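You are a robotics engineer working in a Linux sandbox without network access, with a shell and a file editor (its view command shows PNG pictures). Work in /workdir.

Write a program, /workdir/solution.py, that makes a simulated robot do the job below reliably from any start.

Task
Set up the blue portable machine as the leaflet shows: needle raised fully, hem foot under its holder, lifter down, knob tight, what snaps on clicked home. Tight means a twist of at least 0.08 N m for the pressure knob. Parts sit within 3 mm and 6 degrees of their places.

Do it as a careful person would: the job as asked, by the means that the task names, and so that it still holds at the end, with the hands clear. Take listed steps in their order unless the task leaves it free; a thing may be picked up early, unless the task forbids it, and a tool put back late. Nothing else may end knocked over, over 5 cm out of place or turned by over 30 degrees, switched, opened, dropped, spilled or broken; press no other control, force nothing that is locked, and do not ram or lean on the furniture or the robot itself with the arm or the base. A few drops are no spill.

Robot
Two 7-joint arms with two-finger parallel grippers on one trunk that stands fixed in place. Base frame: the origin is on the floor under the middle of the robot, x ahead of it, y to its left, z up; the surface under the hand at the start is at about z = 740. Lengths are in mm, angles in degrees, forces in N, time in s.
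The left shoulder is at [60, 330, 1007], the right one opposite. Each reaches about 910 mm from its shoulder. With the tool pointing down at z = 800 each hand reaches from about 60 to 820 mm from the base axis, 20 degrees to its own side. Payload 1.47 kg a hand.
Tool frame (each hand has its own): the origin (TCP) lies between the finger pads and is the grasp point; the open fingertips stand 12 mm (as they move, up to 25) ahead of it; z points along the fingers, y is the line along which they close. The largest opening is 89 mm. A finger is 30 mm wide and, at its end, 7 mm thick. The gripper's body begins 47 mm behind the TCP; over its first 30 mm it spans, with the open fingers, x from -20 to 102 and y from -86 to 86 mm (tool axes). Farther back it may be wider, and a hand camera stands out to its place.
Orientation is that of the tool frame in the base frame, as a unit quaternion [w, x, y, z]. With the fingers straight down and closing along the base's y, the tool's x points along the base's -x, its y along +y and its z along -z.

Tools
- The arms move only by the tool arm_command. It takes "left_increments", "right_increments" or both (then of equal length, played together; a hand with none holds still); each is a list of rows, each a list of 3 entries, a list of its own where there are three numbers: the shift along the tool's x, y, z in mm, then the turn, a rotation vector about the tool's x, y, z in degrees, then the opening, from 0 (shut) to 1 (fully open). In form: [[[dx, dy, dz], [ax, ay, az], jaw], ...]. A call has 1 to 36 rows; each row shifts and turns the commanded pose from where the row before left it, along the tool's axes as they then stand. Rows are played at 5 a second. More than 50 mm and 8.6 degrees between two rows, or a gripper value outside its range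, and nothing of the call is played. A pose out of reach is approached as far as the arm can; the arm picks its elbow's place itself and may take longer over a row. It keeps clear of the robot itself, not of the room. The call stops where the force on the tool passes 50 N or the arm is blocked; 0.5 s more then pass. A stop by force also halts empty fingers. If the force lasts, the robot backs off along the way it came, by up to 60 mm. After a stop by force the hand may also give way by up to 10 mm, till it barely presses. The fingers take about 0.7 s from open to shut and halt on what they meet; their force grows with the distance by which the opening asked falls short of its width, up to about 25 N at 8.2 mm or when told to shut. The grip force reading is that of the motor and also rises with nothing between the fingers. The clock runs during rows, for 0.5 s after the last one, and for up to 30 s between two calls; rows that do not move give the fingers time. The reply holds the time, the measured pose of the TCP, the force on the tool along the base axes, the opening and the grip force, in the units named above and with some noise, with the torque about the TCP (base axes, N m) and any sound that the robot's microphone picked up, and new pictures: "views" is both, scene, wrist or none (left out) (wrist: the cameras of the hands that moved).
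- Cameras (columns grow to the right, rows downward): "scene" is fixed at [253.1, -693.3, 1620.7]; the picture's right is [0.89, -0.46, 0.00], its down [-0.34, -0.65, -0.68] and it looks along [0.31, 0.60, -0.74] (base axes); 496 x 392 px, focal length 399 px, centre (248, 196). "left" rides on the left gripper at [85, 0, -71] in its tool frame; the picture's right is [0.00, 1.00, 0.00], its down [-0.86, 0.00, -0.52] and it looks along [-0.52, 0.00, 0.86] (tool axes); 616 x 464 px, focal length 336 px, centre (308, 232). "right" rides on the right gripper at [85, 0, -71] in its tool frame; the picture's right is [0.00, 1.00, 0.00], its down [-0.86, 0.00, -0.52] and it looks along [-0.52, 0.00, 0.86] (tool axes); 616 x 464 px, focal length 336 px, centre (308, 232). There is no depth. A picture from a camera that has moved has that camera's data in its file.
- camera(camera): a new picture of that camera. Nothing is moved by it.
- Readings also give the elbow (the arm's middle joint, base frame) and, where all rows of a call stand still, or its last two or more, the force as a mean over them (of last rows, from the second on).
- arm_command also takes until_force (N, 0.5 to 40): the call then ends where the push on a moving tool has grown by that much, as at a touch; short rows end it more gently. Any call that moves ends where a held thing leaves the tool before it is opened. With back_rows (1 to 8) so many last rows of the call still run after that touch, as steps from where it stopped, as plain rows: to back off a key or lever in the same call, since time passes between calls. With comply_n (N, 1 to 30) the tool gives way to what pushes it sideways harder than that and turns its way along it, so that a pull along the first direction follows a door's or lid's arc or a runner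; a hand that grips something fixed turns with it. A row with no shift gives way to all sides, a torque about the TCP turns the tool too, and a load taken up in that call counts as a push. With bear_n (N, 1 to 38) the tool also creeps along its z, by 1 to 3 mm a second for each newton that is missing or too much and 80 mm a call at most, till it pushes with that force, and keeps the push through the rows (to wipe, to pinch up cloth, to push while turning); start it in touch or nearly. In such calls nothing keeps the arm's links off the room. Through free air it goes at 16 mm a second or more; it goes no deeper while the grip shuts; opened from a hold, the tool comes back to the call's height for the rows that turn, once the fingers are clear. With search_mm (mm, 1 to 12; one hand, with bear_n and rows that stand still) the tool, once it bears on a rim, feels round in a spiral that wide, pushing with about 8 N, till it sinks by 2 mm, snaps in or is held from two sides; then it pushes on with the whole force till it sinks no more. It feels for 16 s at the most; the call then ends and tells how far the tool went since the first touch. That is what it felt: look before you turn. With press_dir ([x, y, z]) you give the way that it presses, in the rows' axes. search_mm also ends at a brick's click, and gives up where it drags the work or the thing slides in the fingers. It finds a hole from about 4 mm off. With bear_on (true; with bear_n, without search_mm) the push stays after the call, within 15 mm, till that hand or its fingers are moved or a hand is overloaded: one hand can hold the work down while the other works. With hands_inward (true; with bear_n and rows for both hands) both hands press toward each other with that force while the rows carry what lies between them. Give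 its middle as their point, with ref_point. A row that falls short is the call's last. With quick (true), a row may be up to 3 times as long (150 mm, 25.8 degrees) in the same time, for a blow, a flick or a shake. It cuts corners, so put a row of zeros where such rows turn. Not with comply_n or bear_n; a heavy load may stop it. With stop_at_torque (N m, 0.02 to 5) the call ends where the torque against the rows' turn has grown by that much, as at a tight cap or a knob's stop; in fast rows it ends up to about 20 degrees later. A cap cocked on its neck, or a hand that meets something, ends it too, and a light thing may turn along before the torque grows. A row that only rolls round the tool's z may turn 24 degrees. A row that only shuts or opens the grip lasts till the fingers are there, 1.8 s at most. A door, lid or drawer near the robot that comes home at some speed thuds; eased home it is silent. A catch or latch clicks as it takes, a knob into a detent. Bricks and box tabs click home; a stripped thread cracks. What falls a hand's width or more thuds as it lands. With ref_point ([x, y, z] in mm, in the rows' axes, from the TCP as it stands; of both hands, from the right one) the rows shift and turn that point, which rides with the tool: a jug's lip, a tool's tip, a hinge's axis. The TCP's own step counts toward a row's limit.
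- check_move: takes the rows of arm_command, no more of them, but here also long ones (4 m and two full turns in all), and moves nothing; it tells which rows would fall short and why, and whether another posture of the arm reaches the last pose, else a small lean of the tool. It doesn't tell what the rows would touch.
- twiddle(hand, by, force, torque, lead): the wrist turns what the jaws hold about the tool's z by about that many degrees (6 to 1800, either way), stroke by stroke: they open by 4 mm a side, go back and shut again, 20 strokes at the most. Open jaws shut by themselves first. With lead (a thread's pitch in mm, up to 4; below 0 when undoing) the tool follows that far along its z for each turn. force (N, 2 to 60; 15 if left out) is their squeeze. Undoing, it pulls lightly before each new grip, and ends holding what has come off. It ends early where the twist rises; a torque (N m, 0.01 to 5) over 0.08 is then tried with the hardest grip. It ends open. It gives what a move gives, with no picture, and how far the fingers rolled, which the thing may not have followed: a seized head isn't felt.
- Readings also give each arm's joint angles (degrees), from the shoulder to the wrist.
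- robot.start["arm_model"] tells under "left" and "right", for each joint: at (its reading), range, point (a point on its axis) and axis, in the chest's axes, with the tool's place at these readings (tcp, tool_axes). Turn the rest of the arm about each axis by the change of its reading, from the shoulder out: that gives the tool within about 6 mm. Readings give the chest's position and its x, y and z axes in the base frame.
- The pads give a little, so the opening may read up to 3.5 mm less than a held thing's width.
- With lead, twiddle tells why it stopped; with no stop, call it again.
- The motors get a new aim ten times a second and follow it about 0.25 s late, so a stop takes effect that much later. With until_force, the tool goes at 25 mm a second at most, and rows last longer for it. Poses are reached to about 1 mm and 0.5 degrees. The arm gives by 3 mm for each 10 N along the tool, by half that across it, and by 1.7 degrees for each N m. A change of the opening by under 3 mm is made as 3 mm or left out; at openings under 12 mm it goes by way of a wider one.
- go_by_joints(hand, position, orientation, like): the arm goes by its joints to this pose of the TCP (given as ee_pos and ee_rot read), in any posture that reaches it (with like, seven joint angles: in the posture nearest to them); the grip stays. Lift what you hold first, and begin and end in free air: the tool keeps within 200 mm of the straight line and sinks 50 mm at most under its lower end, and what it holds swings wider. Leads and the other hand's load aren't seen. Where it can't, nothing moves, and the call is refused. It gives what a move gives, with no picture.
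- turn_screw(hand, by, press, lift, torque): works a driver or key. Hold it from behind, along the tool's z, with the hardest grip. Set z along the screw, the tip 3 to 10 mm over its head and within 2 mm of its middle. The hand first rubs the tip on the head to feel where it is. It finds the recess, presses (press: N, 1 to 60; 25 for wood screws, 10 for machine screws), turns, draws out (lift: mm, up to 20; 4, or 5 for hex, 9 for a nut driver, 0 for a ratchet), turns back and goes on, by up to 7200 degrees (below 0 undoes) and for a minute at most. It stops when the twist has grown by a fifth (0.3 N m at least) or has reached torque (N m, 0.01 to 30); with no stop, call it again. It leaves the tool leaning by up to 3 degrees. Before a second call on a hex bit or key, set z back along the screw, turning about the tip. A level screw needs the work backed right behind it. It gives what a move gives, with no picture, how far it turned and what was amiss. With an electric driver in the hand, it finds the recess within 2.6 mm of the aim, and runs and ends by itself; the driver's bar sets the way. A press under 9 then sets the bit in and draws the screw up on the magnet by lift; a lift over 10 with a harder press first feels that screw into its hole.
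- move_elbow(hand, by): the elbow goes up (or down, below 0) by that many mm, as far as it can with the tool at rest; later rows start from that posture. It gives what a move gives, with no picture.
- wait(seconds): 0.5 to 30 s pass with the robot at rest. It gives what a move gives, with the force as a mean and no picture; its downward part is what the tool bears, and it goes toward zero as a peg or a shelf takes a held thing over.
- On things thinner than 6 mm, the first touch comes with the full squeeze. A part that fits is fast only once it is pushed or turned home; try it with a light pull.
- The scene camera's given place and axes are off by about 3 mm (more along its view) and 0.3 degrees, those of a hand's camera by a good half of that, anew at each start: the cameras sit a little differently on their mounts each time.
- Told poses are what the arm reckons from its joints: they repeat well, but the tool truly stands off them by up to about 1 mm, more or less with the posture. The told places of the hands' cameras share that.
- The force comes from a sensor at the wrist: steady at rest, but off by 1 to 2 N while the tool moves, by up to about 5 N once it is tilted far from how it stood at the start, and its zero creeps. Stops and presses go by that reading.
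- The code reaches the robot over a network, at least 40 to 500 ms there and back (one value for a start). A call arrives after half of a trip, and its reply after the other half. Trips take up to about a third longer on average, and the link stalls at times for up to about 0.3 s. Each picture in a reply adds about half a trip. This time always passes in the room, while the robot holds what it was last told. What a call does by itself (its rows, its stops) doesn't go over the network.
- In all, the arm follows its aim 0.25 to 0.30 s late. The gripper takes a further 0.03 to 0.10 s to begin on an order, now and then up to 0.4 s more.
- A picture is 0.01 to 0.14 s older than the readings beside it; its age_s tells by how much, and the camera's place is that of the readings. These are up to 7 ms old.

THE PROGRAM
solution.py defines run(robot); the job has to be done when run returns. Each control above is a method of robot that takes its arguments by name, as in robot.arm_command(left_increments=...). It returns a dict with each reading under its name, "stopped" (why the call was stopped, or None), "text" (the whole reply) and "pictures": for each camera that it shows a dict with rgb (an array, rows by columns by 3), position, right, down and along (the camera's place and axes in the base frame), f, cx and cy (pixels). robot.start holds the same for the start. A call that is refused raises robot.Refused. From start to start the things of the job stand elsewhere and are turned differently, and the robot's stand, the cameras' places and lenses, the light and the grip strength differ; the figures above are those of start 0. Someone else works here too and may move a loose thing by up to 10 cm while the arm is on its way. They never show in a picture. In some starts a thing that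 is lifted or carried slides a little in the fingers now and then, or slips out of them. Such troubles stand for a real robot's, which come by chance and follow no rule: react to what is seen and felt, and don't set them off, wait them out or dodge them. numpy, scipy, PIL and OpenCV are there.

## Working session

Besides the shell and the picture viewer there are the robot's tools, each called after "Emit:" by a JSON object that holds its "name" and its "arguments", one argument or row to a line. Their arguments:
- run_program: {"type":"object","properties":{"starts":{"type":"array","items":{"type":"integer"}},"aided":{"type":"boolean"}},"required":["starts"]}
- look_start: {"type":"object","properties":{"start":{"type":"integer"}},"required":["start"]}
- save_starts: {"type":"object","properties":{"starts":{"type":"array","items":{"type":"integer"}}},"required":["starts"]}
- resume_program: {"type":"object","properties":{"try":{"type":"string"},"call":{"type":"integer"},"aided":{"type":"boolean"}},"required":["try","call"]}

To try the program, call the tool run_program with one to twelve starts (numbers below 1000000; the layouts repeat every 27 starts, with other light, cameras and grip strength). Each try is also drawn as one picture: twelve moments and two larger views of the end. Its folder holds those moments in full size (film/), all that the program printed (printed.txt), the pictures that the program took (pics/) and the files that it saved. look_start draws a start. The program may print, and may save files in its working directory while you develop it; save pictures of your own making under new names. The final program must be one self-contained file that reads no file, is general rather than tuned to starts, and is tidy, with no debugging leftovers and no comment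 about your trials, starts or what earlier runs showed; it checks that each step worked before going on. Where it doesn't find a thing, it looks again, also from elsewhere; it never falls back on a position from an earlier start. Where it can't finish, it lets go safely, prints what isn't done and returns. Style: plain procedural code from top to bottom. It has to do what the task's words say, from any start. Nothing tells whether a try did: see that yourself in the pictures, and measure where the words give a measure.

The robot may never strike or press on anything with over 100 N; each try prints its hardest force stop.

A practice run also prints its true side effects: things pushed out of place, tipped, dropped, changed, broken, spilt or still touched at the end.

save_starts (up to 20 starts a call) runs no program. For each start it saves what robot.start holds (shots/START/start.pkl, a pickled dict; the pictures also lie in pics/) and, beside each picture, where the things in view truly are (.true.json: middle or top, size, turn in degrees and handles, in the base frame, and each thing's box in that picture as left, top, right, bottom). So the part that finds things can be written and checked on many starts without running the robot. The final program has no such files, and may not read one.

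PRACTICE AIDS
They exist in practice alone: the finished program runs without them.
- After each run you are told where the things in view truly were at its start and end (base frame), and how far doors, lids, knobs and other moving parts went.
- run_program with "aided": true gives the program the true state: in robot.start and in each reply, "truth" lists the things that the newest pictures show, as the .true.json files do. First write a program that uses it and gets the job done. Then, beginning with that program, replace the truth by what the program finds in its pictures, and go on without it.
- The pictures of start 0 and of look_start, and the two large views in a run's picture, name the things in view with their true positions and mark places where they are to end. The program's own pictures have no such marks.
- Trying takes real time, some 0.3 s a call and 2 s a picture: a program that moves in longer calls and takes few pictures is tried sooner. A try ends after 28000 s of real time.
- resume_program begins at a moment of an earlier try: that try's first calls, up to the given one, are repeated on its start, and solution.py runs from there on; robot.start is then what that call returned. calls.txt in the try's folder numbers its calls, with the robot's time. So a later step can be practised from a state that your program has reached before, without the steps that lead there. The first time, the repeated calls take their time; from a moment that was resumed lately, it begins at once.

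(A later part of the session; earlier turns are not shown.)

```bash
cd /workdir && cat src/d_move.py src/e_world.py src/f_camera.py
```

```text
# ---------------------------------------------------------------- moving

def note(reply):
    for hand in HANDS:
        if hand + '_ee_pos' in reply:
            w, x, y, z = reply[hand + '_ee_rot']
            S[hand].update(T=pose(reply[hand + '_ee_pos'], Rotation.from_quat([x, y, z, w]).as_matrix()),
                           joints=np.array(reply[hand + '_joint angles'], float),
                           force=np.array(reply[hand + '_ft_force'], float),
                           torque=np.array(reply[hand + '_ft_torque'], float),
                           width=float(reply[hand + '_grip_width']))
    sounds = ' '.join(reply['text'].split('heard:')[1:])
    S['clicks'] += any(word in sounds for word in ('click', 'snap', 'pop'))
    return reply


def here(hand):
    return S[hand]['T']


def other(hand):
    return HANDS[hand == 'left']


def play(hand, rows, **options):
    """Play rows of shift and turn with the opening that the hand was last told."""
    rows = [[list(map(float, r[:3])), list(map(float, r[3:])), float(S[hand]['jaw'] / WIDEST)] for r in rows]
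    for k in range(0, len(rows), 36):
        reply = note(S['robot'].arm_command(**{hand + '_increments': rows[k:k + 36]}, **options))
        if reply['stopped']:
            break
    return reply


def glide(hand, *way, step=20.0, degrees=6.0, rest=0, **options):
    """Take the tool straight through these poses; step is the length of a row."""
    rows, last = [], here(hand)
    for T in way:
        for P in between(last, T, step, degrees):
            D, last = inv(last) @ P, P
            rows.append(np.r_[D[:3, 3], rotvec(D[:3, :3])])
    return play(hand, rows + [np.zeros(6)] * rest, **options)


def upset(stopped):
    """The trouble that a stop in free air means."""
    return Trouble(stopped) if 'held thing' in stopped else Moved(stopped)


def go(hand, *way, **options):
    """Glide through free air."""
    stopped = glide(hand, *way, **options)['stopped']
    if not stopped and np.linalg.norm(here(hand)[:3, 3] - way[-1][:3, 3]) > 3:
        stopped = glide(hand, way[-1], step=8, rest=1)['stopped']
    if stopped:
        raise upset(stopped)


def settle(hand, T):
    """Bring the tool to T within a few tenths of a millimetre."""
    for _ in range(3):
        D = inv(here(hand)) @ T
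        miss = np.r_[D[:3, 3], rotvec(D[:3, :3])]
        if np.abs(miss).max() < 0.3:
            return
        if np.abs(miss).max() > 2:
            go(hand, T, step=8, rest=1)
        else:
            play(hand, [0.6 * miss, np.zeros(6)])


def feel(hand, T, force, step=3.0):
    """Glide to T or until the push has grown by the force, and end without pushing; tells whether it has."""
    stopped = glide(hand, T, step=step, degrees=3, until_force=force)['stopped']
    if stopped and 'force on the tool' not in stopped:
        raise Trouble(stopped)
    short = here(hand)[:3, 3] - T[:3, 3]
    if not stopped and np.linalg.norm(short) > 2:
        glide(hand, shifted(here(hand), short), step=8)
    return bool(stopped)


def feel_round(hand):
    """Bear on a rim and feel round for the way in, then ease off."""
    down = (-Z @ here(hand)[:3, :3]).tolist()
    play(hand, [np.zeros(6)] * 6, bear_n=10, press_dir=down, search_mm=4)
    play(hand, [np.zeros(6)] * 5, bear_n=1, press_dir=down)


def lift(hand, by, step=12.0):
    go(hand, shifted(here(hand), by * Z), step=step)


def jaws(hand, width):
    S[hand]['jaw'] = min(width, WIDEST)
    play(hand, [np.zeros(6)] * 2)
    return S[hand]['width']


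# ---------------------------------------------------------------- planning

def load_balls(hand):
    """What the hand holds, as balls in the tool's frame."""
    held = S[hand]['held']
    if not held:
        return []
    x, y, z = PARTS[held['kind']]['size']
    r = min(x, y, max(z / 2, 7))
    spread = [np.linspace(r - half, half - r, int(half / r + 0.9)) if half > r else [0] for half in (x, y, z / 2)]
    centres = at(inv(held['G']), [(a, b, c + z / 2) for a in spread[0] for b in spread[1] for c in spread[2]])
    return np.c_[centres, np.full(len(centres), r * 1.15)]


def clearances(hand, joints, blocks, width, load=()):
    """For rows of joint angles, the arm's balls and each one's distance from the blocks and from the other arm at rest."""
    centres, radii = arm_balls(hand, joints, width, load)
    theirs, their_radii = arm_balls(other(hand), S[other(hand)]['rest'], WIDEST)
    away = np.linalg.norm(centres[:, :, None] - theirs[0, FINGERS::2], axis=-1) - their_radii[FINGERS::2]
    return centres, np.minimum(gaps(centres, radii, blocks), away.min(2) - radii - 30)


def hand_room(way, width, blocks, fingers):
    """The least distance of the hand from the blocks at these poses; with fingers, of those too, leaving out table and trays."""
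    balls = hand_balls(width)
    centres = np.array([at(T, balls[:, :3]) for T in way])
    room = gaps(centres[:, FINGERS:], balls[FINGERS:, 3], blocks).min()
    return min(room, 3 + gaps(centres[:, :FINGERS], balls[:FINGERS, 3], blocks[1 + len(S['trays']):]).min()) if fingers else room


def way_strain(hand, joints, way, blocks):
    """For rows of joint angles at the first pose of a way, how awkward its worst point is."""
    worst = 0
    for T in [way[0]] + [P for A, B in zip(way, way[1:]) for P in between(A, B, 50, 20)]:
        joints, miss = follow(hand, joints, T)
        gap = clearances(hand, joints, blocks, 0)[1][:, -ARM:].min(1)
        worst = np.maximum(worst, strain(hand, joints) + NEVER * ((miss > 1.5) | (gap < 0)) + 1.5 * np.maximum(0, 35 - gap))
    return worst


def best_posture(hand, way, blocks):
    """The posture at the first pose from which the arm best follows the others, and how awkward that is."""
    start = postures(hand, way[0])
    if not len(start):
        return None, np.inf
    cost = strain(hand, start) + 0.04 * np.abs(start - S[hand]['joints']).sum(1)
    cost += 0.15 * max(0, -way[-1][1, 3] * np.sign(SHOULDER[hand][1]))
    cost += 3 * np.maximum(0, 10 - clearances(hand, start, blocks, 0)[1][:, -ARM:].min(1))
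    keep = np.argsort(cost)[:90:2]
    cost = 0.5 * cost[keep] + way_strain(hand, start[keep], way, blocks)
    return start[keep][cost.argmin()], cost.min()


def choose(options, fingers=True):
    """The best of the options with its posture, or None if none will do.

    Each is a dict with hand, way, width and cost, and maybe the thing that it reaches for and a last test."""
    best, blocks = None, {}
    queue = [(option['cost'], k, False) for k, option in enumerate(options)]
    heapq.heapify(queue)
    while queue and queue[0][0] < (best['cost'] - 15 if best else NEVER):
        cost, k, has_room = heapq.heappop(queue)
        option = options[k]
        hand, way, thing = option['hand'], option['way'], option.get('thing')
        if id(thing) not in blocks:
            blocks[id(thing)] = obstacles(thing)
        if has_room:
            joints, more = best_posture(hand, way, blocks[id(thing)])
            if cost + more < (best['cost'] if best else NEVER) and option.get('test', lambda option: True)(option):
                best = dict(option, joints=joints, cost=cost + more)
        else:
            room = hand_room(way, option['width'], blocks[id(thing)], fingers)
            room = min(room, hand_room(way[:1], WIDEST, blocks[id(thing)], True)) if thing else room
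            heapq.heappush(queue, (cost + 5 * max(0, 15 - room) + NEVER * (room < 2), k, True))
    return best


def stepping_stones(hand, joints):
    """Postures above and behind this one."""
    T, out = tool_pose(hand, joints), []
    inward = unit((SHOULDER[hand] - T[:3, 3]) * (1, 1, 0))
    for up, back in ((40, 0), (40, 90), (90, 0), (150, 60), (260, 60), (1120 - T[2, 3], 0), (1130 - T[2, 3], 170)):
        q = joints[None]
        for P in between(T, shifted(T, up * Z + back * inward), 40, 15):
            q, miss = follow(hand, q, P)
        if miss[0] < 2:
            out.append(q[0])
    return out


def bow(hand, a, b):
    """How far a point ahead of the tool strays from a straight line when the joints go evenly from a to b."""
    arm = links(hand, np.linspace(a, b, 13))
    points = arm['p'] + 80 * arm['R'][:, :, 2]
    return np.linalg.norm(points - np.linspace(points[0], points[-1], 13), axis=1).max()


def find_route(hand, goal, barred):
    """Postures that lead to the goal with the arm clear all the way, without the barred legs; None if there are none."""
    blocks, width, load, now = obstacles(), S[hand]['width'], load_balls(hand), S[hand]['joints']
    ends, room = clearances(hand, np.array([now, goal]), blocks, width, load)

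    def clear(a, b):
        if any(min(np.abs(np.r_[a, b] - leg).max(), np.abs(np.r_[b, a] - leg).max()) < 3 for leg in barred):
            return False
        joints = np.linspace(a, b, int(np.abs(b - a).max() / 2) + 3)
        if bow(hand, a, b) > 300:
            return False
        centres, gap = clearances(hand, joints, blocks, width, load)
        need = np.min([room[k] - 3 + 0.08 * np.linalg.norm(centres - ends[k], axis=-1) for k in (0, 1)], 0)
        return bool(np.all(gap > np.minimum(need, 25)))

    if clear(now, goal):
        return [goal]
    rng, home = np.random.default_rng(len(barred)), S[hand]['rest']
    trees = [[now]], [[goal]]
    hints = [stepping_stones(hand, q) + [home] for q in (now, goal)]
    for n in range(2000):
        near, far = trees[n % 2], trees[1 - n % 2]
        base = near[rng.integers(len(near))][-1]
        q = base + rng.normal(size=7) * rng.choice([2, 6, 20]) + rng.uniform(0, 0.3) ** 2 * 3 * (home - base)
        q = hints[n % 2].pop(0) if hints[n % 2] else q
        path = min(near, key=lambda path: np.linalg.norm(path[-1] - q))
        if strain(hand, q[None])[0] < NEVER and clear(path[-1], q):
            near.append(path + [q])
            for rest in sorted(far, key=lambda path: np.linalg.norm(path[-1] - q))[:2]:
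                if clear(q, rest[-1]):
                    stones, route = (near[-1] + rest[::-1])[::1 - 2 * (n % 2)], []
                    while len(stones) > 1:
                        stones = stones[next(k for k in range(len(stones) - 1, 0, -1) if k == 1 or clear(stones[0], stones[k])):]
                        route.append(stones[0])
                    return route
    return None


def take_leg(hand, goal):
    """Go evenly by the joints to a posture; tells whether the arm got there.

    With a load the robot takes only ways that are nearly straight, so the leg is cut into short ones,
    and the tool is led along those that it will not take."""
    start = S[hand]['joints']
    stray, swing = (25, 45) if S[hand]['held'] else (120, 360)
    stops = np.linspace(start, goal, int(max(np.sqrt(bow(hand, start, goal) / stray), np.abs(goal - start).max() / swing)) + 2)
    for last, joints in zip(stops, stops[1:]):
        T = tool_pose(hand, joints)
        x, y, z, w = Rotation.from_matrix(T[:3, :3]).as_quat()
        try:
            reply = note(S['robot'].go_by_joints(hand=hand, position=T[:3, 3].tolist(), orientation=[w, x, y, z], like=joints.tolist()))
            if reply['stopped']:
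                raise upset(reply['stopped'])
        except S['robot'].Refused:
            if not S[hand]['held']:
                return False
            go(hand, *[tool_pose(hand, q) for q in np.linspace(last, joints, 4)[1:]], rest=1)
        arm, wanted = links(hand, S[hand]['joints']), links(hand, joints)
        if np.linalg.norm(arm['elbow'] - wanted['elbow']) > 90 or np.linalg.norm(arm['p'] - wanted['p']) > 10:
            return False
    return True


def travel(hand, goal):
    """Go to a posture by a clear route; tells whether that worked."""
    barred, S[hand]['way'] = [], None
    for _ in range(4):
        route = find_route(hand, goal, barred)
        if route is None:
            break
        for joints in route:
            start = S[hand]['joints']
            if not take_leg(hand, joints):
                barred += [np.r_[start, joints], np.r_[S[hand]['joints'], joints]]
                break
        else:
            return True
    return False


def park(hand):
    if np.abs(S[hand]['joints'] - S[hand]['rest']).max() > 15 and not travel(hand, S[hand]['rest']):
        raise Trouble('the %s arm does not get back to its rest' % hand)


def ready(plan):
    """Whether the tool is at the plan's first pose, in a posture that is about as good as the planned one."""
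    hand, way = plan['hand'], plan['way']
    now, planned = way_strain(hand, np.array([S[hand]['joints'], plan['joints']]), way, obstacles(plan.get('thing')))
    return np.all(np.abs(here(hand) - way[0]) < (0.05, 0.05, 0.05, 10)) and now < planned + 120


def begin_at(options, what, fingers=True):
    """Go to the first pose of the best option that the robot will go to, and give that option."""
    for _ in range(4):
        plan = choose(options, fingers)
        if plan is None:
            break
        hand, first = plan['hand'], plan['way'][0]
        park(other(hand))
        if not ready(plan):
            travel(hand, plan['joints'])
        if ready(plan):
            S[hand]['way'] = plan['way']
            return plan
        options = [o for o in options if o['hand'] != hand or np.any(np.abs(o['way'][0] - first) > (0.2, 0.2, 0.2, 30))]
    raise Trouble('no arm reaches ' + what)


def back_out(hand):
    """Leave the last place of work by the way on which the tool came."""
    way = S[hand]['way']
    S[hand]['way'] = None
    if way and len(way) > 1 and np.linalg.norm(here(hand)[:3, 3] - way[0][:3, 3]) > 10:
        if not S[hand]['held'] and S[hand]['jaw'] == 0 and S[hand]['width'] > 2:
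            jaws(hand, S[hand]['width'] + 10)
        if feel(hand, way[1], 10, step=5) and S[hand]['held']:
            jaws(hand, S[hand]['width'] + 7)
            S[hand]['held'] = None
            feel(hand, way[1], 10, step=5)
        feel(hand, way[0], 10, step=5)


# ---------------------------------------------------------------- the machine and the room
# The machine's frame has its origin on the table under the middle of the bobbin pit, x to the back, y to the left.

BED, TOP = 62.0, 237.0
STUD, WINDER = vec(56.4, 3.5, 238.8), vec(50.5, -221, 238.5)
SOCKETS = {'left': vec(56.6, -118.5, 247), 'right': vec(56.6, -172.7, 247)}
WHEEL, LIFTER = vec(55, -285, 186), vec(64, -64, 150)
BODY = [(19, 92.5, -40, 39, 120, TOP), (19, 92.5, -256, 39, 163, TOP), (8, 92.5, -262, -173, 0, 163), (24, 86, -290, -256, 155, 217),
        (-33, 97, -262, 43, 0, BED), (-37, 101, -270, 102, 0, 12), (-17, 64, -76, -52, 145, 155), (42, 64, -8, 12, 70, 120)]
LEAFLET = pose((182, 0, 0), turn(Y, 35)), (0, 150, 118, 560, 0, 310)

TOP_LINES = np.vstack([line((x, -225, TOP), (x, 15, TOP), 40) for x in (18.8, 92.3)])
STUD_EDGES = arc(STUD, 8.8, 30)
WINDER_EDGES = arc(WINDER, 8.15, 28)
SOCKET_EDGES = {side: np.vstack([arc(p, 9, 30), arc(p, 3, 14)]) for side, p in SOCKETS.items()}
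RECESS_EDGES = rectangle(-24.6, 24.6, -36.8, 36.8, BED, 2.5)
RING_EDGES = np.vstack([arc(vec(0, 0, 44.3), r, 44) for r in (20.7, 16.8)])
PLATE_EDGES = np.vstack([rectangle(26.4, 76, -32, 32, BED), rectangle(43.2, 45.2, -3.5, 3.5, BED, 1.2)]
                        + [rectangle(33.8, 61.2, s * 4.7, s * 7.05, BED, 2) for s in (1, -1)])
RAIL_EDGES = np.vstack([line((x, 48, z), (x, 93, z), 16) for x, z in ((54.4, 11.8), (54.4, 15.5), (56.2, 18), (71.8, 18))]
                       + [line((57, 93.9, 18), (71, 93.9, 18), 6), line((-15, 101.4, 11.8), (85, 101.4, 11.8), 30)])
MARKS = np.vstack([TOP_LINES, STUD_EDGES, WINDER_EDGES, *SOCKET_EDGES.values(), RECESS_EDGES, RING_EDGES, PLATE_EDGES, RAIL_EDGES])


def obstacles(but=None):
    """The room as blocks; the table and the trays come first."""
    M = S['machine']
    if M is None:
        return [block(np.eye(4), 250, 1500, -1500, 1500, 0, 1020), block(np.eye(4), -500, 1500, 560, 900, 0, 2000)]
    blocks = [block(M, -900, 800, -900, 900, -200, 0)] + [block(pose(p), -70, 70, -70, 70, 0, 10) for p in S['trays']]
    room = [(-900, 800, 565, 900, 0, 1500), (400, 800, -900, 900, 0, 1500)]
    studs = [(x - 9, x + 9, y - 9, y + 9, TOP, z) for (x, y, _), z in zip([STUD, WINDER, *SOCKETS.values()], (254, 256, 247, 247))]
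    blocks += [block(M, *b) for b in room + BODY + studs] + [block(M @ LEAFLET[0], *LEAFLET[1])]
    things = [(t['kind'], t['T']) for t in S['things'] if t is not but] + [(kind, M @ T) for kind, T in S['fitted'] + S['placed']]
    for kind, T in things:
        blocks += [block(T, *box) for box in PARTS[kind]['boxes']]
    return blocks

# ---------------------------------------------------------------- the hand cameras

MOUNT = pose((85, 0, -70.8), np.array([[0, 1, 0], [-0.856, 0, -0.517], [-0.517, 0, 0.856]]).T)
OPEN_FINGERS = np.vstack([line(np.multiply(a, (1, s, 1)), np.multiply(b, (1, s, 1)), n) for s in (1, -1) for a, b, n in (
    ((-11.2, 44.35, 10.95), (11.2, 44.35, 10.95), 14), ((-14.15, 44.35, 7), (-14.15, 44.35, -22), 20),
    ((14.72, 52.28, 8.8), (14.72, 52.28, -1.2), 8), ((14.12, 46.85, 12.16), (14.12, 51.78, 12.16), 8),
    ((14.72, 53.2, -8), (14.72, 53.2, -23), 10))])


def veil(pic, corners):
    """Mark the outline of these points as hiding what lies behind."""
    hull = cv2.convexHull(np.clip(project(pic, corners), -9999, 9999).round().astype(np.int32))
    cv2.fillConvexPoly(pic['hidden'], hull, 1)
    cv2.polylines(pic['hidden'], [hull], True, 1, 5)


def corners_of(x0, x1, y0, y1, z0, z1):
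    return np.array([(x, y, z) for x in (x0, x1) for y in (y0, y1) for z in (z0, z1)], float)


def colour_cast(pic):
    """How far the camera's tones are off, judged by the wooden table."""
    tones = pic['tone'][::4, ::4].reshape(-1, 3)
    wood = (np.abs(tones[:, 0] - 0.3) < 0.22) & (np.abs(tones[:, 1] + 0.45) < 0.25)
    return np.median(tones[wood], 0) - vec(0.27, -0.37, 0) if wood.mean() > 0.05 else np.zeros(3)


def develop(raw, mount, cast, width):
    """A picture with its camera's true pose, the tool's pose, its tones and a mask of the fingers."""
    axes = Rotation.from_matrix(np.array([raw['right'], raw['down'], raw['along']]).T).as_matrix()
    told = pose(raw['position'], axes)
    rgb = np.ascontiguousarray(raw['rgb'][..., :3], np.uint8)
    pic = dict(rgb=rgb, soft=cv2.GaussianBlur(rgb.astype(np.float32), (0, 0), 0.7), f=raw['f'],
               centre=vec(raw['cx'], raw['cy']) - 0.5, T=told @ nudge(mount), tool=told @ inv(MOUNT),
               hidden=np.zeros(rgb.shape[:2], np.uint8))
    r, g, b = np.moveaxis(pic['soft'] + 4, -1, 0)
    pic['tone'] = (np.log(np.dstack([r / g, b / g, (r + g + b) / 335])) - cast).astype(np.float32)
    w, tip = width / 2, tip_depth(width)
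    for side in (1, -1):
        for y0, y1, z0, z1 in ((w, w + 8, tip - 40, tip), (w + 2, w + 11, tip - 40, tip - 14), (w - 2, w + 60, tip - 62, tip - 38)):
            veil(pic, at(pic['tool'], corners_of(-15.5, 15.5, side * y0, side * y1, z0, z1)))
    return pic


def look(hand):
    play(hand, [np.zeros(6)])
    return develop(S['robot'].camera(camera=hand)['pictures'][hand], S[hand]['mount'], S[hand]['cast'], S[hand]['width'])


def edge_support(pic, models, blur=1.0):
    """For each of many placed models, how much of it lies on edges of the picture (0 to 1)."""
    image = np.log(cv2.GaussianBlur(pic['soft'], (0, 0), blur) + 20)
    uv, along, normal = across(pic, models)
    cross = np.linalg.norm(sample(image, uv + blur * normal) - sample(image, uv - blur * normal), axis=-1)
    length = np.linalg.norm(sample(image, uv + blur * along) - sample(image, uv - blur * along), axis=-1)
    return np.mean(np.tanh(np.maximum(cross - length, 0) / 0.2) * shows(pic, models[..., :3]), -1)


def mount_error(pic):
    """How the camera truly sits on the hand, from the outline of the open fingers; None if they are not clear."""
    pic = dict(pic, T=MOUNT, hidden=0 * pic['hidden'])

    def fingers(x):
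        return placed(MOUNT @ inv(MOUNT @ nudge(x)), OPEN_FINGERS)

    grid = [vec(a, b, c, 0, 0, 0) for a in range(-4, 5) for b in range(-4, 5) for c in range(-6, 7, 2)]
    first = grid[np.argmax(edge_support(pic, np.array([fingers(x) for x in grid]), 1.5))]
    x, share = fit_edges([pic], lambda x: [fingers(x)], [2, 2, 3, 0.17, 0.17, 0.17], start=first)
    return x if share > 0.85 else None
```

```bash
cd /workdir && cat src/g_parts.py src/h_find.py src/i_look.py
```

```text
# ---------------------------------------------------------------- what the parts look like
# Each part's frame lies on its underside, turned as the machine's frame when the part is in its place.
# edges: what shows from above; level: the height of the main ones; drums: (radius, from, to) of round bodies;
# patches: points on and around the part with the colours that they may have; size: half length, half width, height;
# stands: the heights over the table at which the part may stand in its tray.

COLOURS = dict(white=(0.07, -0.13, 0.65, 0.17, 0.17, 0.55), pale=(0.09, -0.15, 0.5, 0.17, 0.19, 0.6),
               grey=(0.05, -0.09, -0.25, 0.13, 0.15, 0.65), dark=(0.08, -0.14, -0.8, 0.22, 0.22, 0.9),
               dim=(0, -0.1, -1.2, 0.8, 0.8, 1.7), metal=(0.08, -0.12, 0.4, 0.25, 0.28, 1.1),
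               green=(-0.6, -0.58, -0.5, 0.35, 0.3, 0.8), mint=(-0.36, -0.15, -0.3, 0.28, 0.15, 1.1),
               blue=(-0.27, 0.14, 0.0, 0.24, 0.16, 1.0), wood=(0.3, -0.41, -0.3, 0.16, 0.18, 1.0),
               red=(1.1, -0.1, -0.5, 0.6, 0.4, 1.3), yellow=(0.3, -1.3, -0.3, 0.3, 0.65, 1.3))


def ring(r, z):
    return arc(vec(0, 0, z), r, int(12 + 2.4 * r))


def round_part(rims, drums, patches, tray, stands=(4,)):
    size = np.max(drums, 0)[[0, 0, 2]]
    patches = [(ring(r, z), colour) for r, z, colour in patches] + [(ring(size[0] + 6, 0), tray + ' wood')]
    return dict(edges=np.vstack([ring(*rim) for rim in rims]), level=rims[0][1], drums=drums, patches=patches,
                size=size, boxes=[(-r, r, -r, r, low, high) for r, low, high in drums], stands=stands, yaws=[0])


def flat_part(edges, level, patches, boxes, stands, yaws):
    return dict(edges=np.vstack(edges), level=level, drums=[], patches=patches,
                size=np.max(boxes, 0)[1::2], boxes=boxes, stands=stands, yaws=yaws)


RIB = -22.9
FOOT_OUTLINE = [(17.6, 7.9), (0, 8.2), (-5.2, 7.9), (-10.1, 6.5), (-12.5, 4.8), (-12.4, 1.4), (-17.6, 1.4), (-17.7, -2.6),
                (-11, -2.8), (-3.4, -3.6), (-1.2, -6.4), (17.6, -6.6)]
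PARTS = {
    'case': round_part([(16.15, 13), (12.25, 13)], [(16.15, 0, 13)], [(14, 13, 'dark')], 'mint'),
    'bobbin': round_part([(10.3, 11.5), (2.85, 11.5)], [(10.3, 0, 11.5)], [(6.8, 11.5, 'white'), (0.6, 11.5, 'dim')], 'mint'),
    'knob': round_part([(11, 16), (12.85, 13.8)], [(12.85, 0, 13.8), (11, 0, 16)], [(8, 16, 'metal'), (1, 16, 'metal')], 'mint'),
    'post': round_part([(7.9, 13), (2.55, 74.3)], [(7.9, 10, 13), (2.9, 0, 74)],
                       [(5.5, 13, 'pale'), (0.5, 45, 'pale'), (0.5, 70, 'pale')], 'grey', (7,)),
    'felt': round_part([(14.9, 5), (3.3, 5)], [(14.9, 0, 5)], [(10, 5, 'green')], 'grey', (12, 4)),
    'reel': round_part([(15, 42), (4.3, 42)], [(15, 0, 42)], [(12, 42, 'white'), (7, 42, 'white')], 'grey'),
    'cap': round_part([(15.6, 4), (6.9, 14), (3, 14)], [(15.6, 0, 4), (6.9, 0, 14)], [(12, 4, 'dark'), (5, 14, 'dark')], 'grey'),
    'foot': flat_part(
        [outline([(x, y, 1.2) for x, y in FOOT_OUTLINE], 1.2), line((19, -6.3, 2.6), (19, 7.7, 2.6), 12), rectangle(-3.2, -1.1, -3.3, 3.4, 1.2, 1)], 1.2,
        [(rectangle(2, 15, -3, 6, 2), 'metal'), (line((-5, -1, 2), (-15, -0.5, 2)), 'metal')]
        + [(line(a, b), 'mint wood') for a, b in (((-18, 13, 0), (22, 13, 0)), ((-18, -11, 0), (22, -11, 0)), ((24, -8, 2), (24, 10, 2)))],
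        [(-18, 19, -6.6, 8, 0, 5)], (16, 4), range(0, 360, 8)),
    'cover': flat_part(
        [rectangle(-24.3, 24.3, -36.5, 36.5, z) for z in (3, 0)] + [rectangle(-12.6, 12.6, RIB - 2.6, RIB + 2.6, 12, 2)], 3,
        [(rectangle(-19, 19, -12, 31, 3), 'grey'), (rectangle(-20, 20, -33, -14, 3), 'grey')]
        + [(side, 'mint wood') for side in np.array_split(rectangle(-30, 30, -42, 42, 2), 4)],
        [(-24.3, 24.3, -36.5, 36.5, 0, 3), (-12.6, 12.6, RIB - 2.6, RIB + 2.6, 3, 12)], (0,), range(0, 180, 6)),
    'extension': flat_part(
        [line((-64.4, -28.3, 49.3), (64.4, -28.3, 49.3), 36), line((-45.4, 28.3, 49.3), (45.4, 28.3, 49.3), 26)]
        + [line((x, -28.3, 49.3), (x, 9.3, 49.3), 12) for x in (-64.4, 64.4)]
        + [arc(vec(x, 9.3, 49.3), 19, 9, a, a + 90) for x, a in ((45.4, 0), (-45.4, 90))], 49.3,
        [(rectangle(-55, 55, -20, 18, 50, 8), 'white'), (rectangle(-30, 30, -5, 5, 50, 8), 'white'),
         (rectangle(-80, 80, -44, 44, 25, 8), 'mint wood')],
        [(-65, 65, -28.5, 28.5, 0, 50)], (0,), range(0, 180, 4)),
}
ROUND = [kind for kind in PARTS if PARTS[kind]['drums']]


# ---------------------------------------------------------------- finding things

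SURE = 0.55


def likeness(tones, colours):
    """How well tones (red and blue over green, and brightness, as logarithms) match any of the named colours, 0 to 1."""
    ranges = [np.reshape(COLOURS[colour], (2, 3)) for colour in colours.split()]
    return np.max([np.exp(-np.sum(((tones - middle) / spread) ** 4, -1)) for middle, spread in ranges], 0)


def coloured(pic, points, colour):
    """The share of those points in view that have the colour."""
    seen = shows(pic, points)
    return np.sum(likeness(sample(pic['tone'], project(pic, points)), colour) * seen) / max(seen.sum(), 0.3 * len(seen))


def colour_match(pic, shape, T):
    return np.prod([min(1.0, 0.1 + 1.4 * coloured(pic, at(T, p[:, :3]), colour)) for p, colour in shape['patches']])


def in_sight(points, eye, shape):
    """Which points the round bodies of a part do not hide from the eye; all in the part's frame."""
    sight, seen = eye - points, np.ones(len(points), bool)
    for r, low, high in shape['drums']:
        for z in np.linspace(low, high, 4 + int(high - low) // 3):
            s = (z - points[:, 2]) / sight[:, 2]
            seen &= (s < 1e-3) | (np.linalg.norm(points[:, :2] + s[:, None] * sight[:, :2], axis=1) > r + 0.2)
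    return seen


def edges_seen(shape, T, pic):
    """The edges of a thing at pose T that the thing itself does not hide from the camera."""
    model, eye = shape['edges'], at(inv(T), pic['T'][:3, 3])
    p = model[:, :3]
    seen = in_sight(p, eye, shape)
    if not p[:, 2].all():
        wall = np.sum(np.cross(model[:, 3:], Z) * (eye - p), 1) > 0
        seen = np.where(p[:, 2] == 0, wall, ~wall | (p[:, 2] != shape['level']))
    return model[seen]


def fit_part(pics, shape, T, spread, reaches=(4, 2.5, 1.5)):
    """The pose near T that fits the pictures, and how well; spread is in the part's axes, mm and degrees."""
    models = [edges_seen(shape, T, pic) for pic in pics]
    x, share = fit_edges(pics, lambda x: [placed(T @ nudge(x), m) for m in models], spread, reaches)
    return T @ nudge(x), share


def spots(pic, edges, z, yaws, centre, half):
    """The level poses (at height z, within half of centre) at which most of these edges lie on the picture's."""
    cell = max(0.5, np.linalg.norm(vec(*centre[:2], z) - pic['T'][:3, 3]) / pic['f'], np.abs(edges[:, :2]).max() / 45)
    n = int(np.linalg.norm(edges[:, :2], axis=1).max() / cell) + 3
    k = np.arange(-int(half / cell) - n, int(half / cell) + n + 1) * cell
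    grid = np.stack(np.broadcast_arrays(centre[0] + k[:, None], centre[1] + k[None, :], z), -1)
    image = np.log(cv2.GaussianBlur(sample(pic['soft'], project(pic, grid)), (0, 0), 0.8) + 20)
    gx, gy = np.gradient(image, axis=(0, 1))
    weight = cv2.erode(shows(pic, grid).astype(np.uint8), np.ones((3, 3), np.uint8)) / (np.sum(gx ** 2 + gy ** 2, -1) + 0.004)
    field = [(f * weight).astype(np.float32) for f in (np.sum(gy ** 2 - gx ** 2, -1), -2 * np.sum(gx * gy, -1))]
    best, turned = np.full(weight.shape, -1.0), np.zeros(weight.shape)
    for yaw in yaws:
        e = placed(flat(0, 0, 0, yaw), edges)
        kernels = np.zeros((2, 2 * n + 1, 2 * n + 1), np.float32)
        i, j = (np.round(e[:, :2] / cell).astype(int) + n).T
        for kernel, value in zip(kernels, (e[:, 3] ** 2 - e[:, 4] ** 2, 2 * e[:, 3] * e[:, 4])):
            np.add.at(kernel, (i, j), value / len(e))
        score = sum(cv2.filter2D(f, -1, kernel, borderType=cv2.BORDER_CONSTANT) for f, kernel in zip(field, kernels))
        turned[score > best] = yaw
        best = np.maximum(best, score)
    i, j = np.nonzero((best >= cv2.dilate(best, np.ones((7, 7), np.uint8))) & (best > 0.12))
    return [flat(*grid[i[m], j[m]], turned[i[m], j[m]]) for m in np.argsort(-best[i, j])[:80]]


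def flips(kind):
    return (0, 180) if kind in ('cover', 'extension') else (0,)


def candidates(pic, kind, centre, half):
    """Where a part of this kind may stand in the picture, as pairs of score and pose."""
    shape, out = PARTS[kind], []
    main = shape['edges'][np.abs(shape['edges'][:, 2] - shape['level']) < 1.9]
    lean = 8 if kind == 'cover' else 0.1
    places = spots(pic, main, TABLE + shape['stands'][0] + shape['level'], shape['yaws'], centre, half)
    places = [P @ flat(0, 0, -shape['level'], yaw) for P in places for yaw in flips(kind)]
    for T in [T for T in places if colour_match(pic, shape, T) > 0.2][:8]:
        T, share = fit_part([pic], shape, T, (3, 3, 5, lean, lean, 0.01 if kind in ROUND else 5), (5, 3, 2, 1.5))
        support = edge_support(pic, placed(T, edges_seen(shape, T, pic)))
        out.append((np.sqrt(support * share) * colour_match(pic, shape, T) * (0.8 if kind == 'knob' else 1), T))
    return out


def radius(kind):
    return PARTS[kind]['size'][:2].max()


def apart(A, B):
    return np.linalg.norm(A[:2, 3] - B[:2, 3])


def thread(pic, kind, T):
    """How red and how yellow the side of a bobbin or reel is, where it faces the camera."""
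    r, _, height = PARTS[kind]['size']
    toward = np.degrees(np.arctan2(*(pic['T'][:2, 3] - T[:2, 3])[::-1]))
    points = np.vstack([arc(T[:3, 3] + k * height * Z, r - 1.2, 9, toward - 45, toward + 45)[:, :3] for k in (0.15, 0.3, 0.45)])
    return {colour: coloured(pic, points, colour) for colour in ('red', 'yellow')}


def masked(pic, T, boxes):
    """The picture with these boxes, given in the frame T, masked."""
    pic = dict(pic, hidden=pic['hidden'].copy())
    for box in boxes:
        corners = at(T, corners_of(*box))
        edges = np.linspace(corners[:, None], corners[None], 30).reshape(-1, 3)
        front = edges[at(inv(pic['T']), edges)[:, 2] > 15]
        if len(front):
            veil(pic, front)
    return pic


def in_the_open(pic):
    """The picture with the machine and the leaflet masked."""
    return masked(masked(pic, S['machine'], BODY), S['machine'] @ LEAFLET[0], LEAFLET[1:])


def notice(pic, kinds, centre, half):
    """Bring the list of loose things up to date with the round ones and these kinds around the centre; gives those seen."""
    pic, kinds, found, kept = in_the_open(pic), sorted({*kinds, *ROUND}), [], []
    seen = [(score, kind, T) for kind in kinds for score, T in candidates(pic, kind, centre, half)]
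    for score, kind, T in sorted(seen, key=lambda c: -c[0]):
        if score > 0.42 and all(apart(T, t['T']) > 0.7 * max(radius(kind), radius(t['kind'])) for t in found):
            found.append(dict(kind=kind, T=T, score=score, checked=False, **thread(pic, kind, T)))
    for old in S['things']:
        same = [t for t in found if t['kind'] == old['kind'] and apart(t['T'], old['T']) < 12]
        for t in same:
            t.update(red=max(t['red'], old['red']), yellow=max(t['yellow'], old['yellow']), checked=old['checked'])
        near = np.linalg.norm(old['T'][:3, 3] - pic['T'][:3, 3]) < (260 if old['score'] > SURE else 480)
        near = near and np.abs(old['T'][:2, 3] - centre[:2]).max() < half
        gone = near and old['kind'] in kinds and shows(pic, at(old['T'], PARTS[old['kind']]['edges'][:, :3])).mean() > 0.8
        if not same and not gone:
            kept.append(old)
    S['things'] = found + kept
    for t in found:
        spot = vec(*t['T'][:2, 3], TABLE)
        if coloured(pic, spot + ring(radius(t['kind']) + 8, 0)[:, :3], 'wood') < 0.3 and all(np.linalg.norm(spot - p) > 30 for p in S['trays']):
            S['trays'].append(spot)
    return found


def seen_at(pic, shape, T, z):
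    """The level pose at height z that looks like T in the picture."""
    top = on_level(pic, project(pic, at(T, shape['level'] * Z)), z + shape['level'])
    return flat(*top[:2], z, yaw_of(T))


def locate(pics, kind, T):
    """The exact pose of a loose part near T, from pictures taken close by, and how well it fits."""
    shape, pics = PARTS[kind], [in_the_open(pic) for pic in pics]
    twist = 0.01 if kind in ROUND else 4
    if kind == 'cover':
        level = [seen_at(pics[0], shape, T, TABLE + z) for z in (0, 6, 12)]
        guesses = level + [level[1] @ nudge(vec(0, 0, 2, a, b, 0)) for a, b in ((12, 0), (-12, 0), (0, 16), (0, -16))]
        fits = [fit_part(pics, shape, G @ flat(0, 0, 0, yaw), (4, 4, 6, 10, 10, 4), (8, 5, 3, 1.5)) for G in guesses for yaw in (0, 180)]
        T, share = max(fits, key=lambda fit: fit[1])
        if T[2, 2] < np.cos(np.radians(3)) or T[2, 3] > TABLE + 3:
            return T, share
    T, share = fit_part(pics, shape, flat(*T[:3, 3], yaw_of(T)), (3, 3, 5, 0.01, 0.01, twist), (7, 4, 2.5, 1.5))
    around = arc(vec(*T[:2, 3], TABLE), radius(kind) + 8, 40)[:, :3]
    on_table = max(coloured(pic, around, 'wood') for pic in pics) > 0.7
    z = TABLE + min([0] if on_table else shape['stands'], key=lambda z: abs(TABLE + z - T[2, 3]))
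    if abs(z - T[2, 3]) > 6 and len(pics) > 1:
        return T, share
    return fit_part(pics, shape, seen_at(pics[-1], shape, T, z), (3, 3, 0.01, 0.01, 0.01, twist))


def machine_in(pic):
    """The middle of the largest blue patch, and the machine's pose if its top shows whole; None for what is not seen."""
    mask = cv2.morphologyEx((likeness(pic['tone'], 'blue') > 0.4).astype(np.uint8), cv2.MORPH_OPEN, np.ones((5, 5), np.uint8))
    count, labels, stats, _ = cv2.connectedComponentsWithStats(mask)
    large = [k for k in range(1, count) if stats[k, 4] > 1500]
    if not large:
        return None, None
    points = on_level(pic, np.argwhere(np.isin(labels, large))[::7, ::-1], TABLE + TOP)[:, :2]
    (x, y), (a, b), yaw = cv2.minAreaRect(points.astype(np.float32))
    if not 255 < max(a, b) < 330:
        return vec(x, y), None
    M = flat(x, y, TABLE, (yaw + 90 * (a > b) + 90) % 180 - 90) @ flat(min(a, b) / 2 - 92.3, 108, 0)
    edges = np.vstack([TOP_LINES, STUD_EDGES, WINDER_EDGES, *SOCKET_EDGES.values()])
    guesses = [M @ flat(dx, dy, 0, dyaw) for dx in range(-9, 10, 3) for dy in range(-15, 16, 3) for dyaw in (-2, 0, 2)]
    M = guesses[np.argmax(edge_support(pic, np.array([placed(G, edges) for G in guesses]), 2.0))]
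    x, share = fit_edges([pic], lambda x: [placed(M @ flat(*x), edges)], (4, 4, 0.01, 2), (6, 4, 2.5, 1.5))
    return points.mean(0), M @ flat(*x) if share > 0.45 else None


# ---------------------------------------------------------------- looking around

AROUND = [(-40, 270, 340), (0, -390, 340), (-190, -20, 340), (200, 0, 470), (200, -260, 470),
          (-210, 270, 340), (-210, -320, 340), (60, 400, 340), (130, -480, 340), (-120, -560, 340)]


def bearing(hand, point):
    return np.degrees(np.arctan2(*(point - SHOULDER[hand])[1::-1]))


def ahead(T):
    """The level direction in which a leaning tool points."""
    return unit((T[:3, 0] + T[:3, 2]) * (1, 1, 0))


def view_pose(target, distance, R):
    """The tool's pose, with these axes, at which its camera looks at the target from that distance."""
    camera = pose(R=R) @ MOUNT
    return pose(target - camera[:3, 2] * distance - camera[:3, 3], R)


def look_at(target, distance, leans=(31, 40), hands=HANDS):
    options = [dict(hand=hand, way=[view_pose(target, distance + more, aim(heading, lean))], width=WIDEST,
                    cost=0.5 * abs(heading) + more + 3 * abs(lean - leans[0]) + 0.1 * np.linalg.norm(target - SHOULDER[hand]))
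               for hand in hands for lean in leans for heading in range(-75, 76, 15) for more in (0, 70)]
    return look(begin_at(options, 'a place to look from')['hand'])


def calibrate(hand):
    for shift in (0 * X, -50 * X, 60 * Z, 80 * X):
        go(hand, shifted(here(hand), shift))
        pic = look(hand)
        mount = mount_error(pic)
        if mount is not None:
            S[hand].update(mount=mount, cast=colour_cast(pic))
            return
    raise Trouble('the %s camera does not show its own fingers clearly' % hand)


def begin(robot):
    S.update(robot=robot, clicks=0, machine=None, things=[], trays=[], fitted=[], placed=[])
    for hand in HANDS:
        S[hand] = dict(jaw=WIDEST, held=None, way=None, mount=np.zeros(6), cast=np.zeros(3))
    note(robot.start)
    for hand in HANDS:
        S[hand]['rest'] = S[hand]['joints']
    for hand in HANDS:
        rest = pose((440, 0.95 * SHOULDER[hand][1], 1130), aim(0, 31))
        S[hand]['rest'] = best_posture(hand, [rest], obstacles())[0]
        park(hand)
        calibrate(hand)
        park(hand)


def find_machine():
    """Look down on the table till the machine's top shows whole; gives that picture."""
    for y in (30, 250, -250):
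        target = vec(590, y, TABLE)
        for distance in (500, 540, 470):
            pic = look_at(target, distance)
            middle, M = machine_in(pic)
            if M is not None:
                S['machine'] = M
                return pic
            if middle is None:
                break
            target = vec(middle[0] - 30, middle[1], TABLE)
    raise Trouble('the blue machine is not to be seen')


def survey(x, y, distance):
    """Look for loose things around a point of the machine's frame."""
    target = at(S['machine'], (x, y, 0))
    try:
        notice(look_at(target, distance, (40, 31, 48) if x > 150 else (31, 40)), PARTS, target, 230)
    except Trouble as trouble:
        print('A view is left out:', trouble)


def thread_of(thing):
    return max(('red', 'yellow'), key=thing.get) if max(thing['red'], thing['yellow']) > 0.15 else None


def seek(step):
    """The known things that may be the step's part; looks around the machine, and at thread from the side, till there is one."""
    views = AROUND + [(x + 40, y + 50, distance - 60) for x, y, distance in AROUND]
    while True:
        things = [thing for thing in S['things'] if thing['kind'] == step['kind']]
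        fitting = [thing for thing in things if thread_of(thing) == step.get('thread', thread_of(thing))]
        unsure = [thing for thing in things if not (thread_of(thing) or thing['checked'])]
        if any(thing['score'] > SURE or len(views) <= len(AROUND) for thing in fitting):
            return fitting
        if unsure:
            unsure[0]['checked'] = True
            notice(look_at(unsure[0]['T'][:3, 3], 200, (62, 0)), [], unsure[0]['T'][:3, 3], 130)
        elif views:
            survey(*views.pop(0))
        else:
            raise Trouble('the %s is not to be seen' % step['name'])


def find_marks(pic, centre):
    """Correct the machine's pose by what the picture shows of it around a point of its frame."""
    M = flat(*S['machine'][:2, 3], TABLE, yaw_of(S['machine']))
    eye, marks = at(inv(M), pic['T'][:3, 3]), MARKS
    for kind, T in S['fitted']:
        if kind == 'cover':
            marks = marks[np.any(np.abs(marks[:, :2]) > (25, 37), 1) | (marks[:, 2] > TOP - 1)]
        marks = marks[in_sight(at(inv(T), marks[:, :3]), at(inv(T), eye), PARTS[kind])]
        marks = np.vstack([marks, placed(T, edges_seen(PARTS[kind], M @ T, pic))])
    marks = marks[np.all(np.abs(marks[:, :3] - centre) < (75, 75, 90), 1)]
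    if centre[2] < TOP - 20:
        pic = masked(pic, M, BODY[:1])
        marks = marks[(marks[:, 2] > 25) | (centre[1] > 45)]

    def model(x):
        return placed(M @ pose(centre) @ flat(*x) @ pose(-centre), marks)

    grid = [vec(x, y, 0, 0) for x in np.arange(-6, 6.1, 0.75) for y in np.arange(-6, 6.1, 0.75)]
    support = edge_support(pic, np.array([model(x) for x in grid])) - 0.006 * np.linalg.norm(grid, axis=1)
    x, share = fit_edges([pic], lambda x: [model(x)], (3, 3, 0.6, 0.4), (3, 2, 1.5), grid[np.argmax(support)])
    if share < 0.4:
        raise Moved('the machine does not show where it stood')
    S['machine'] = M @ pose(centre) @ flat(*x) @ pose(-centre)
    return x, share
```

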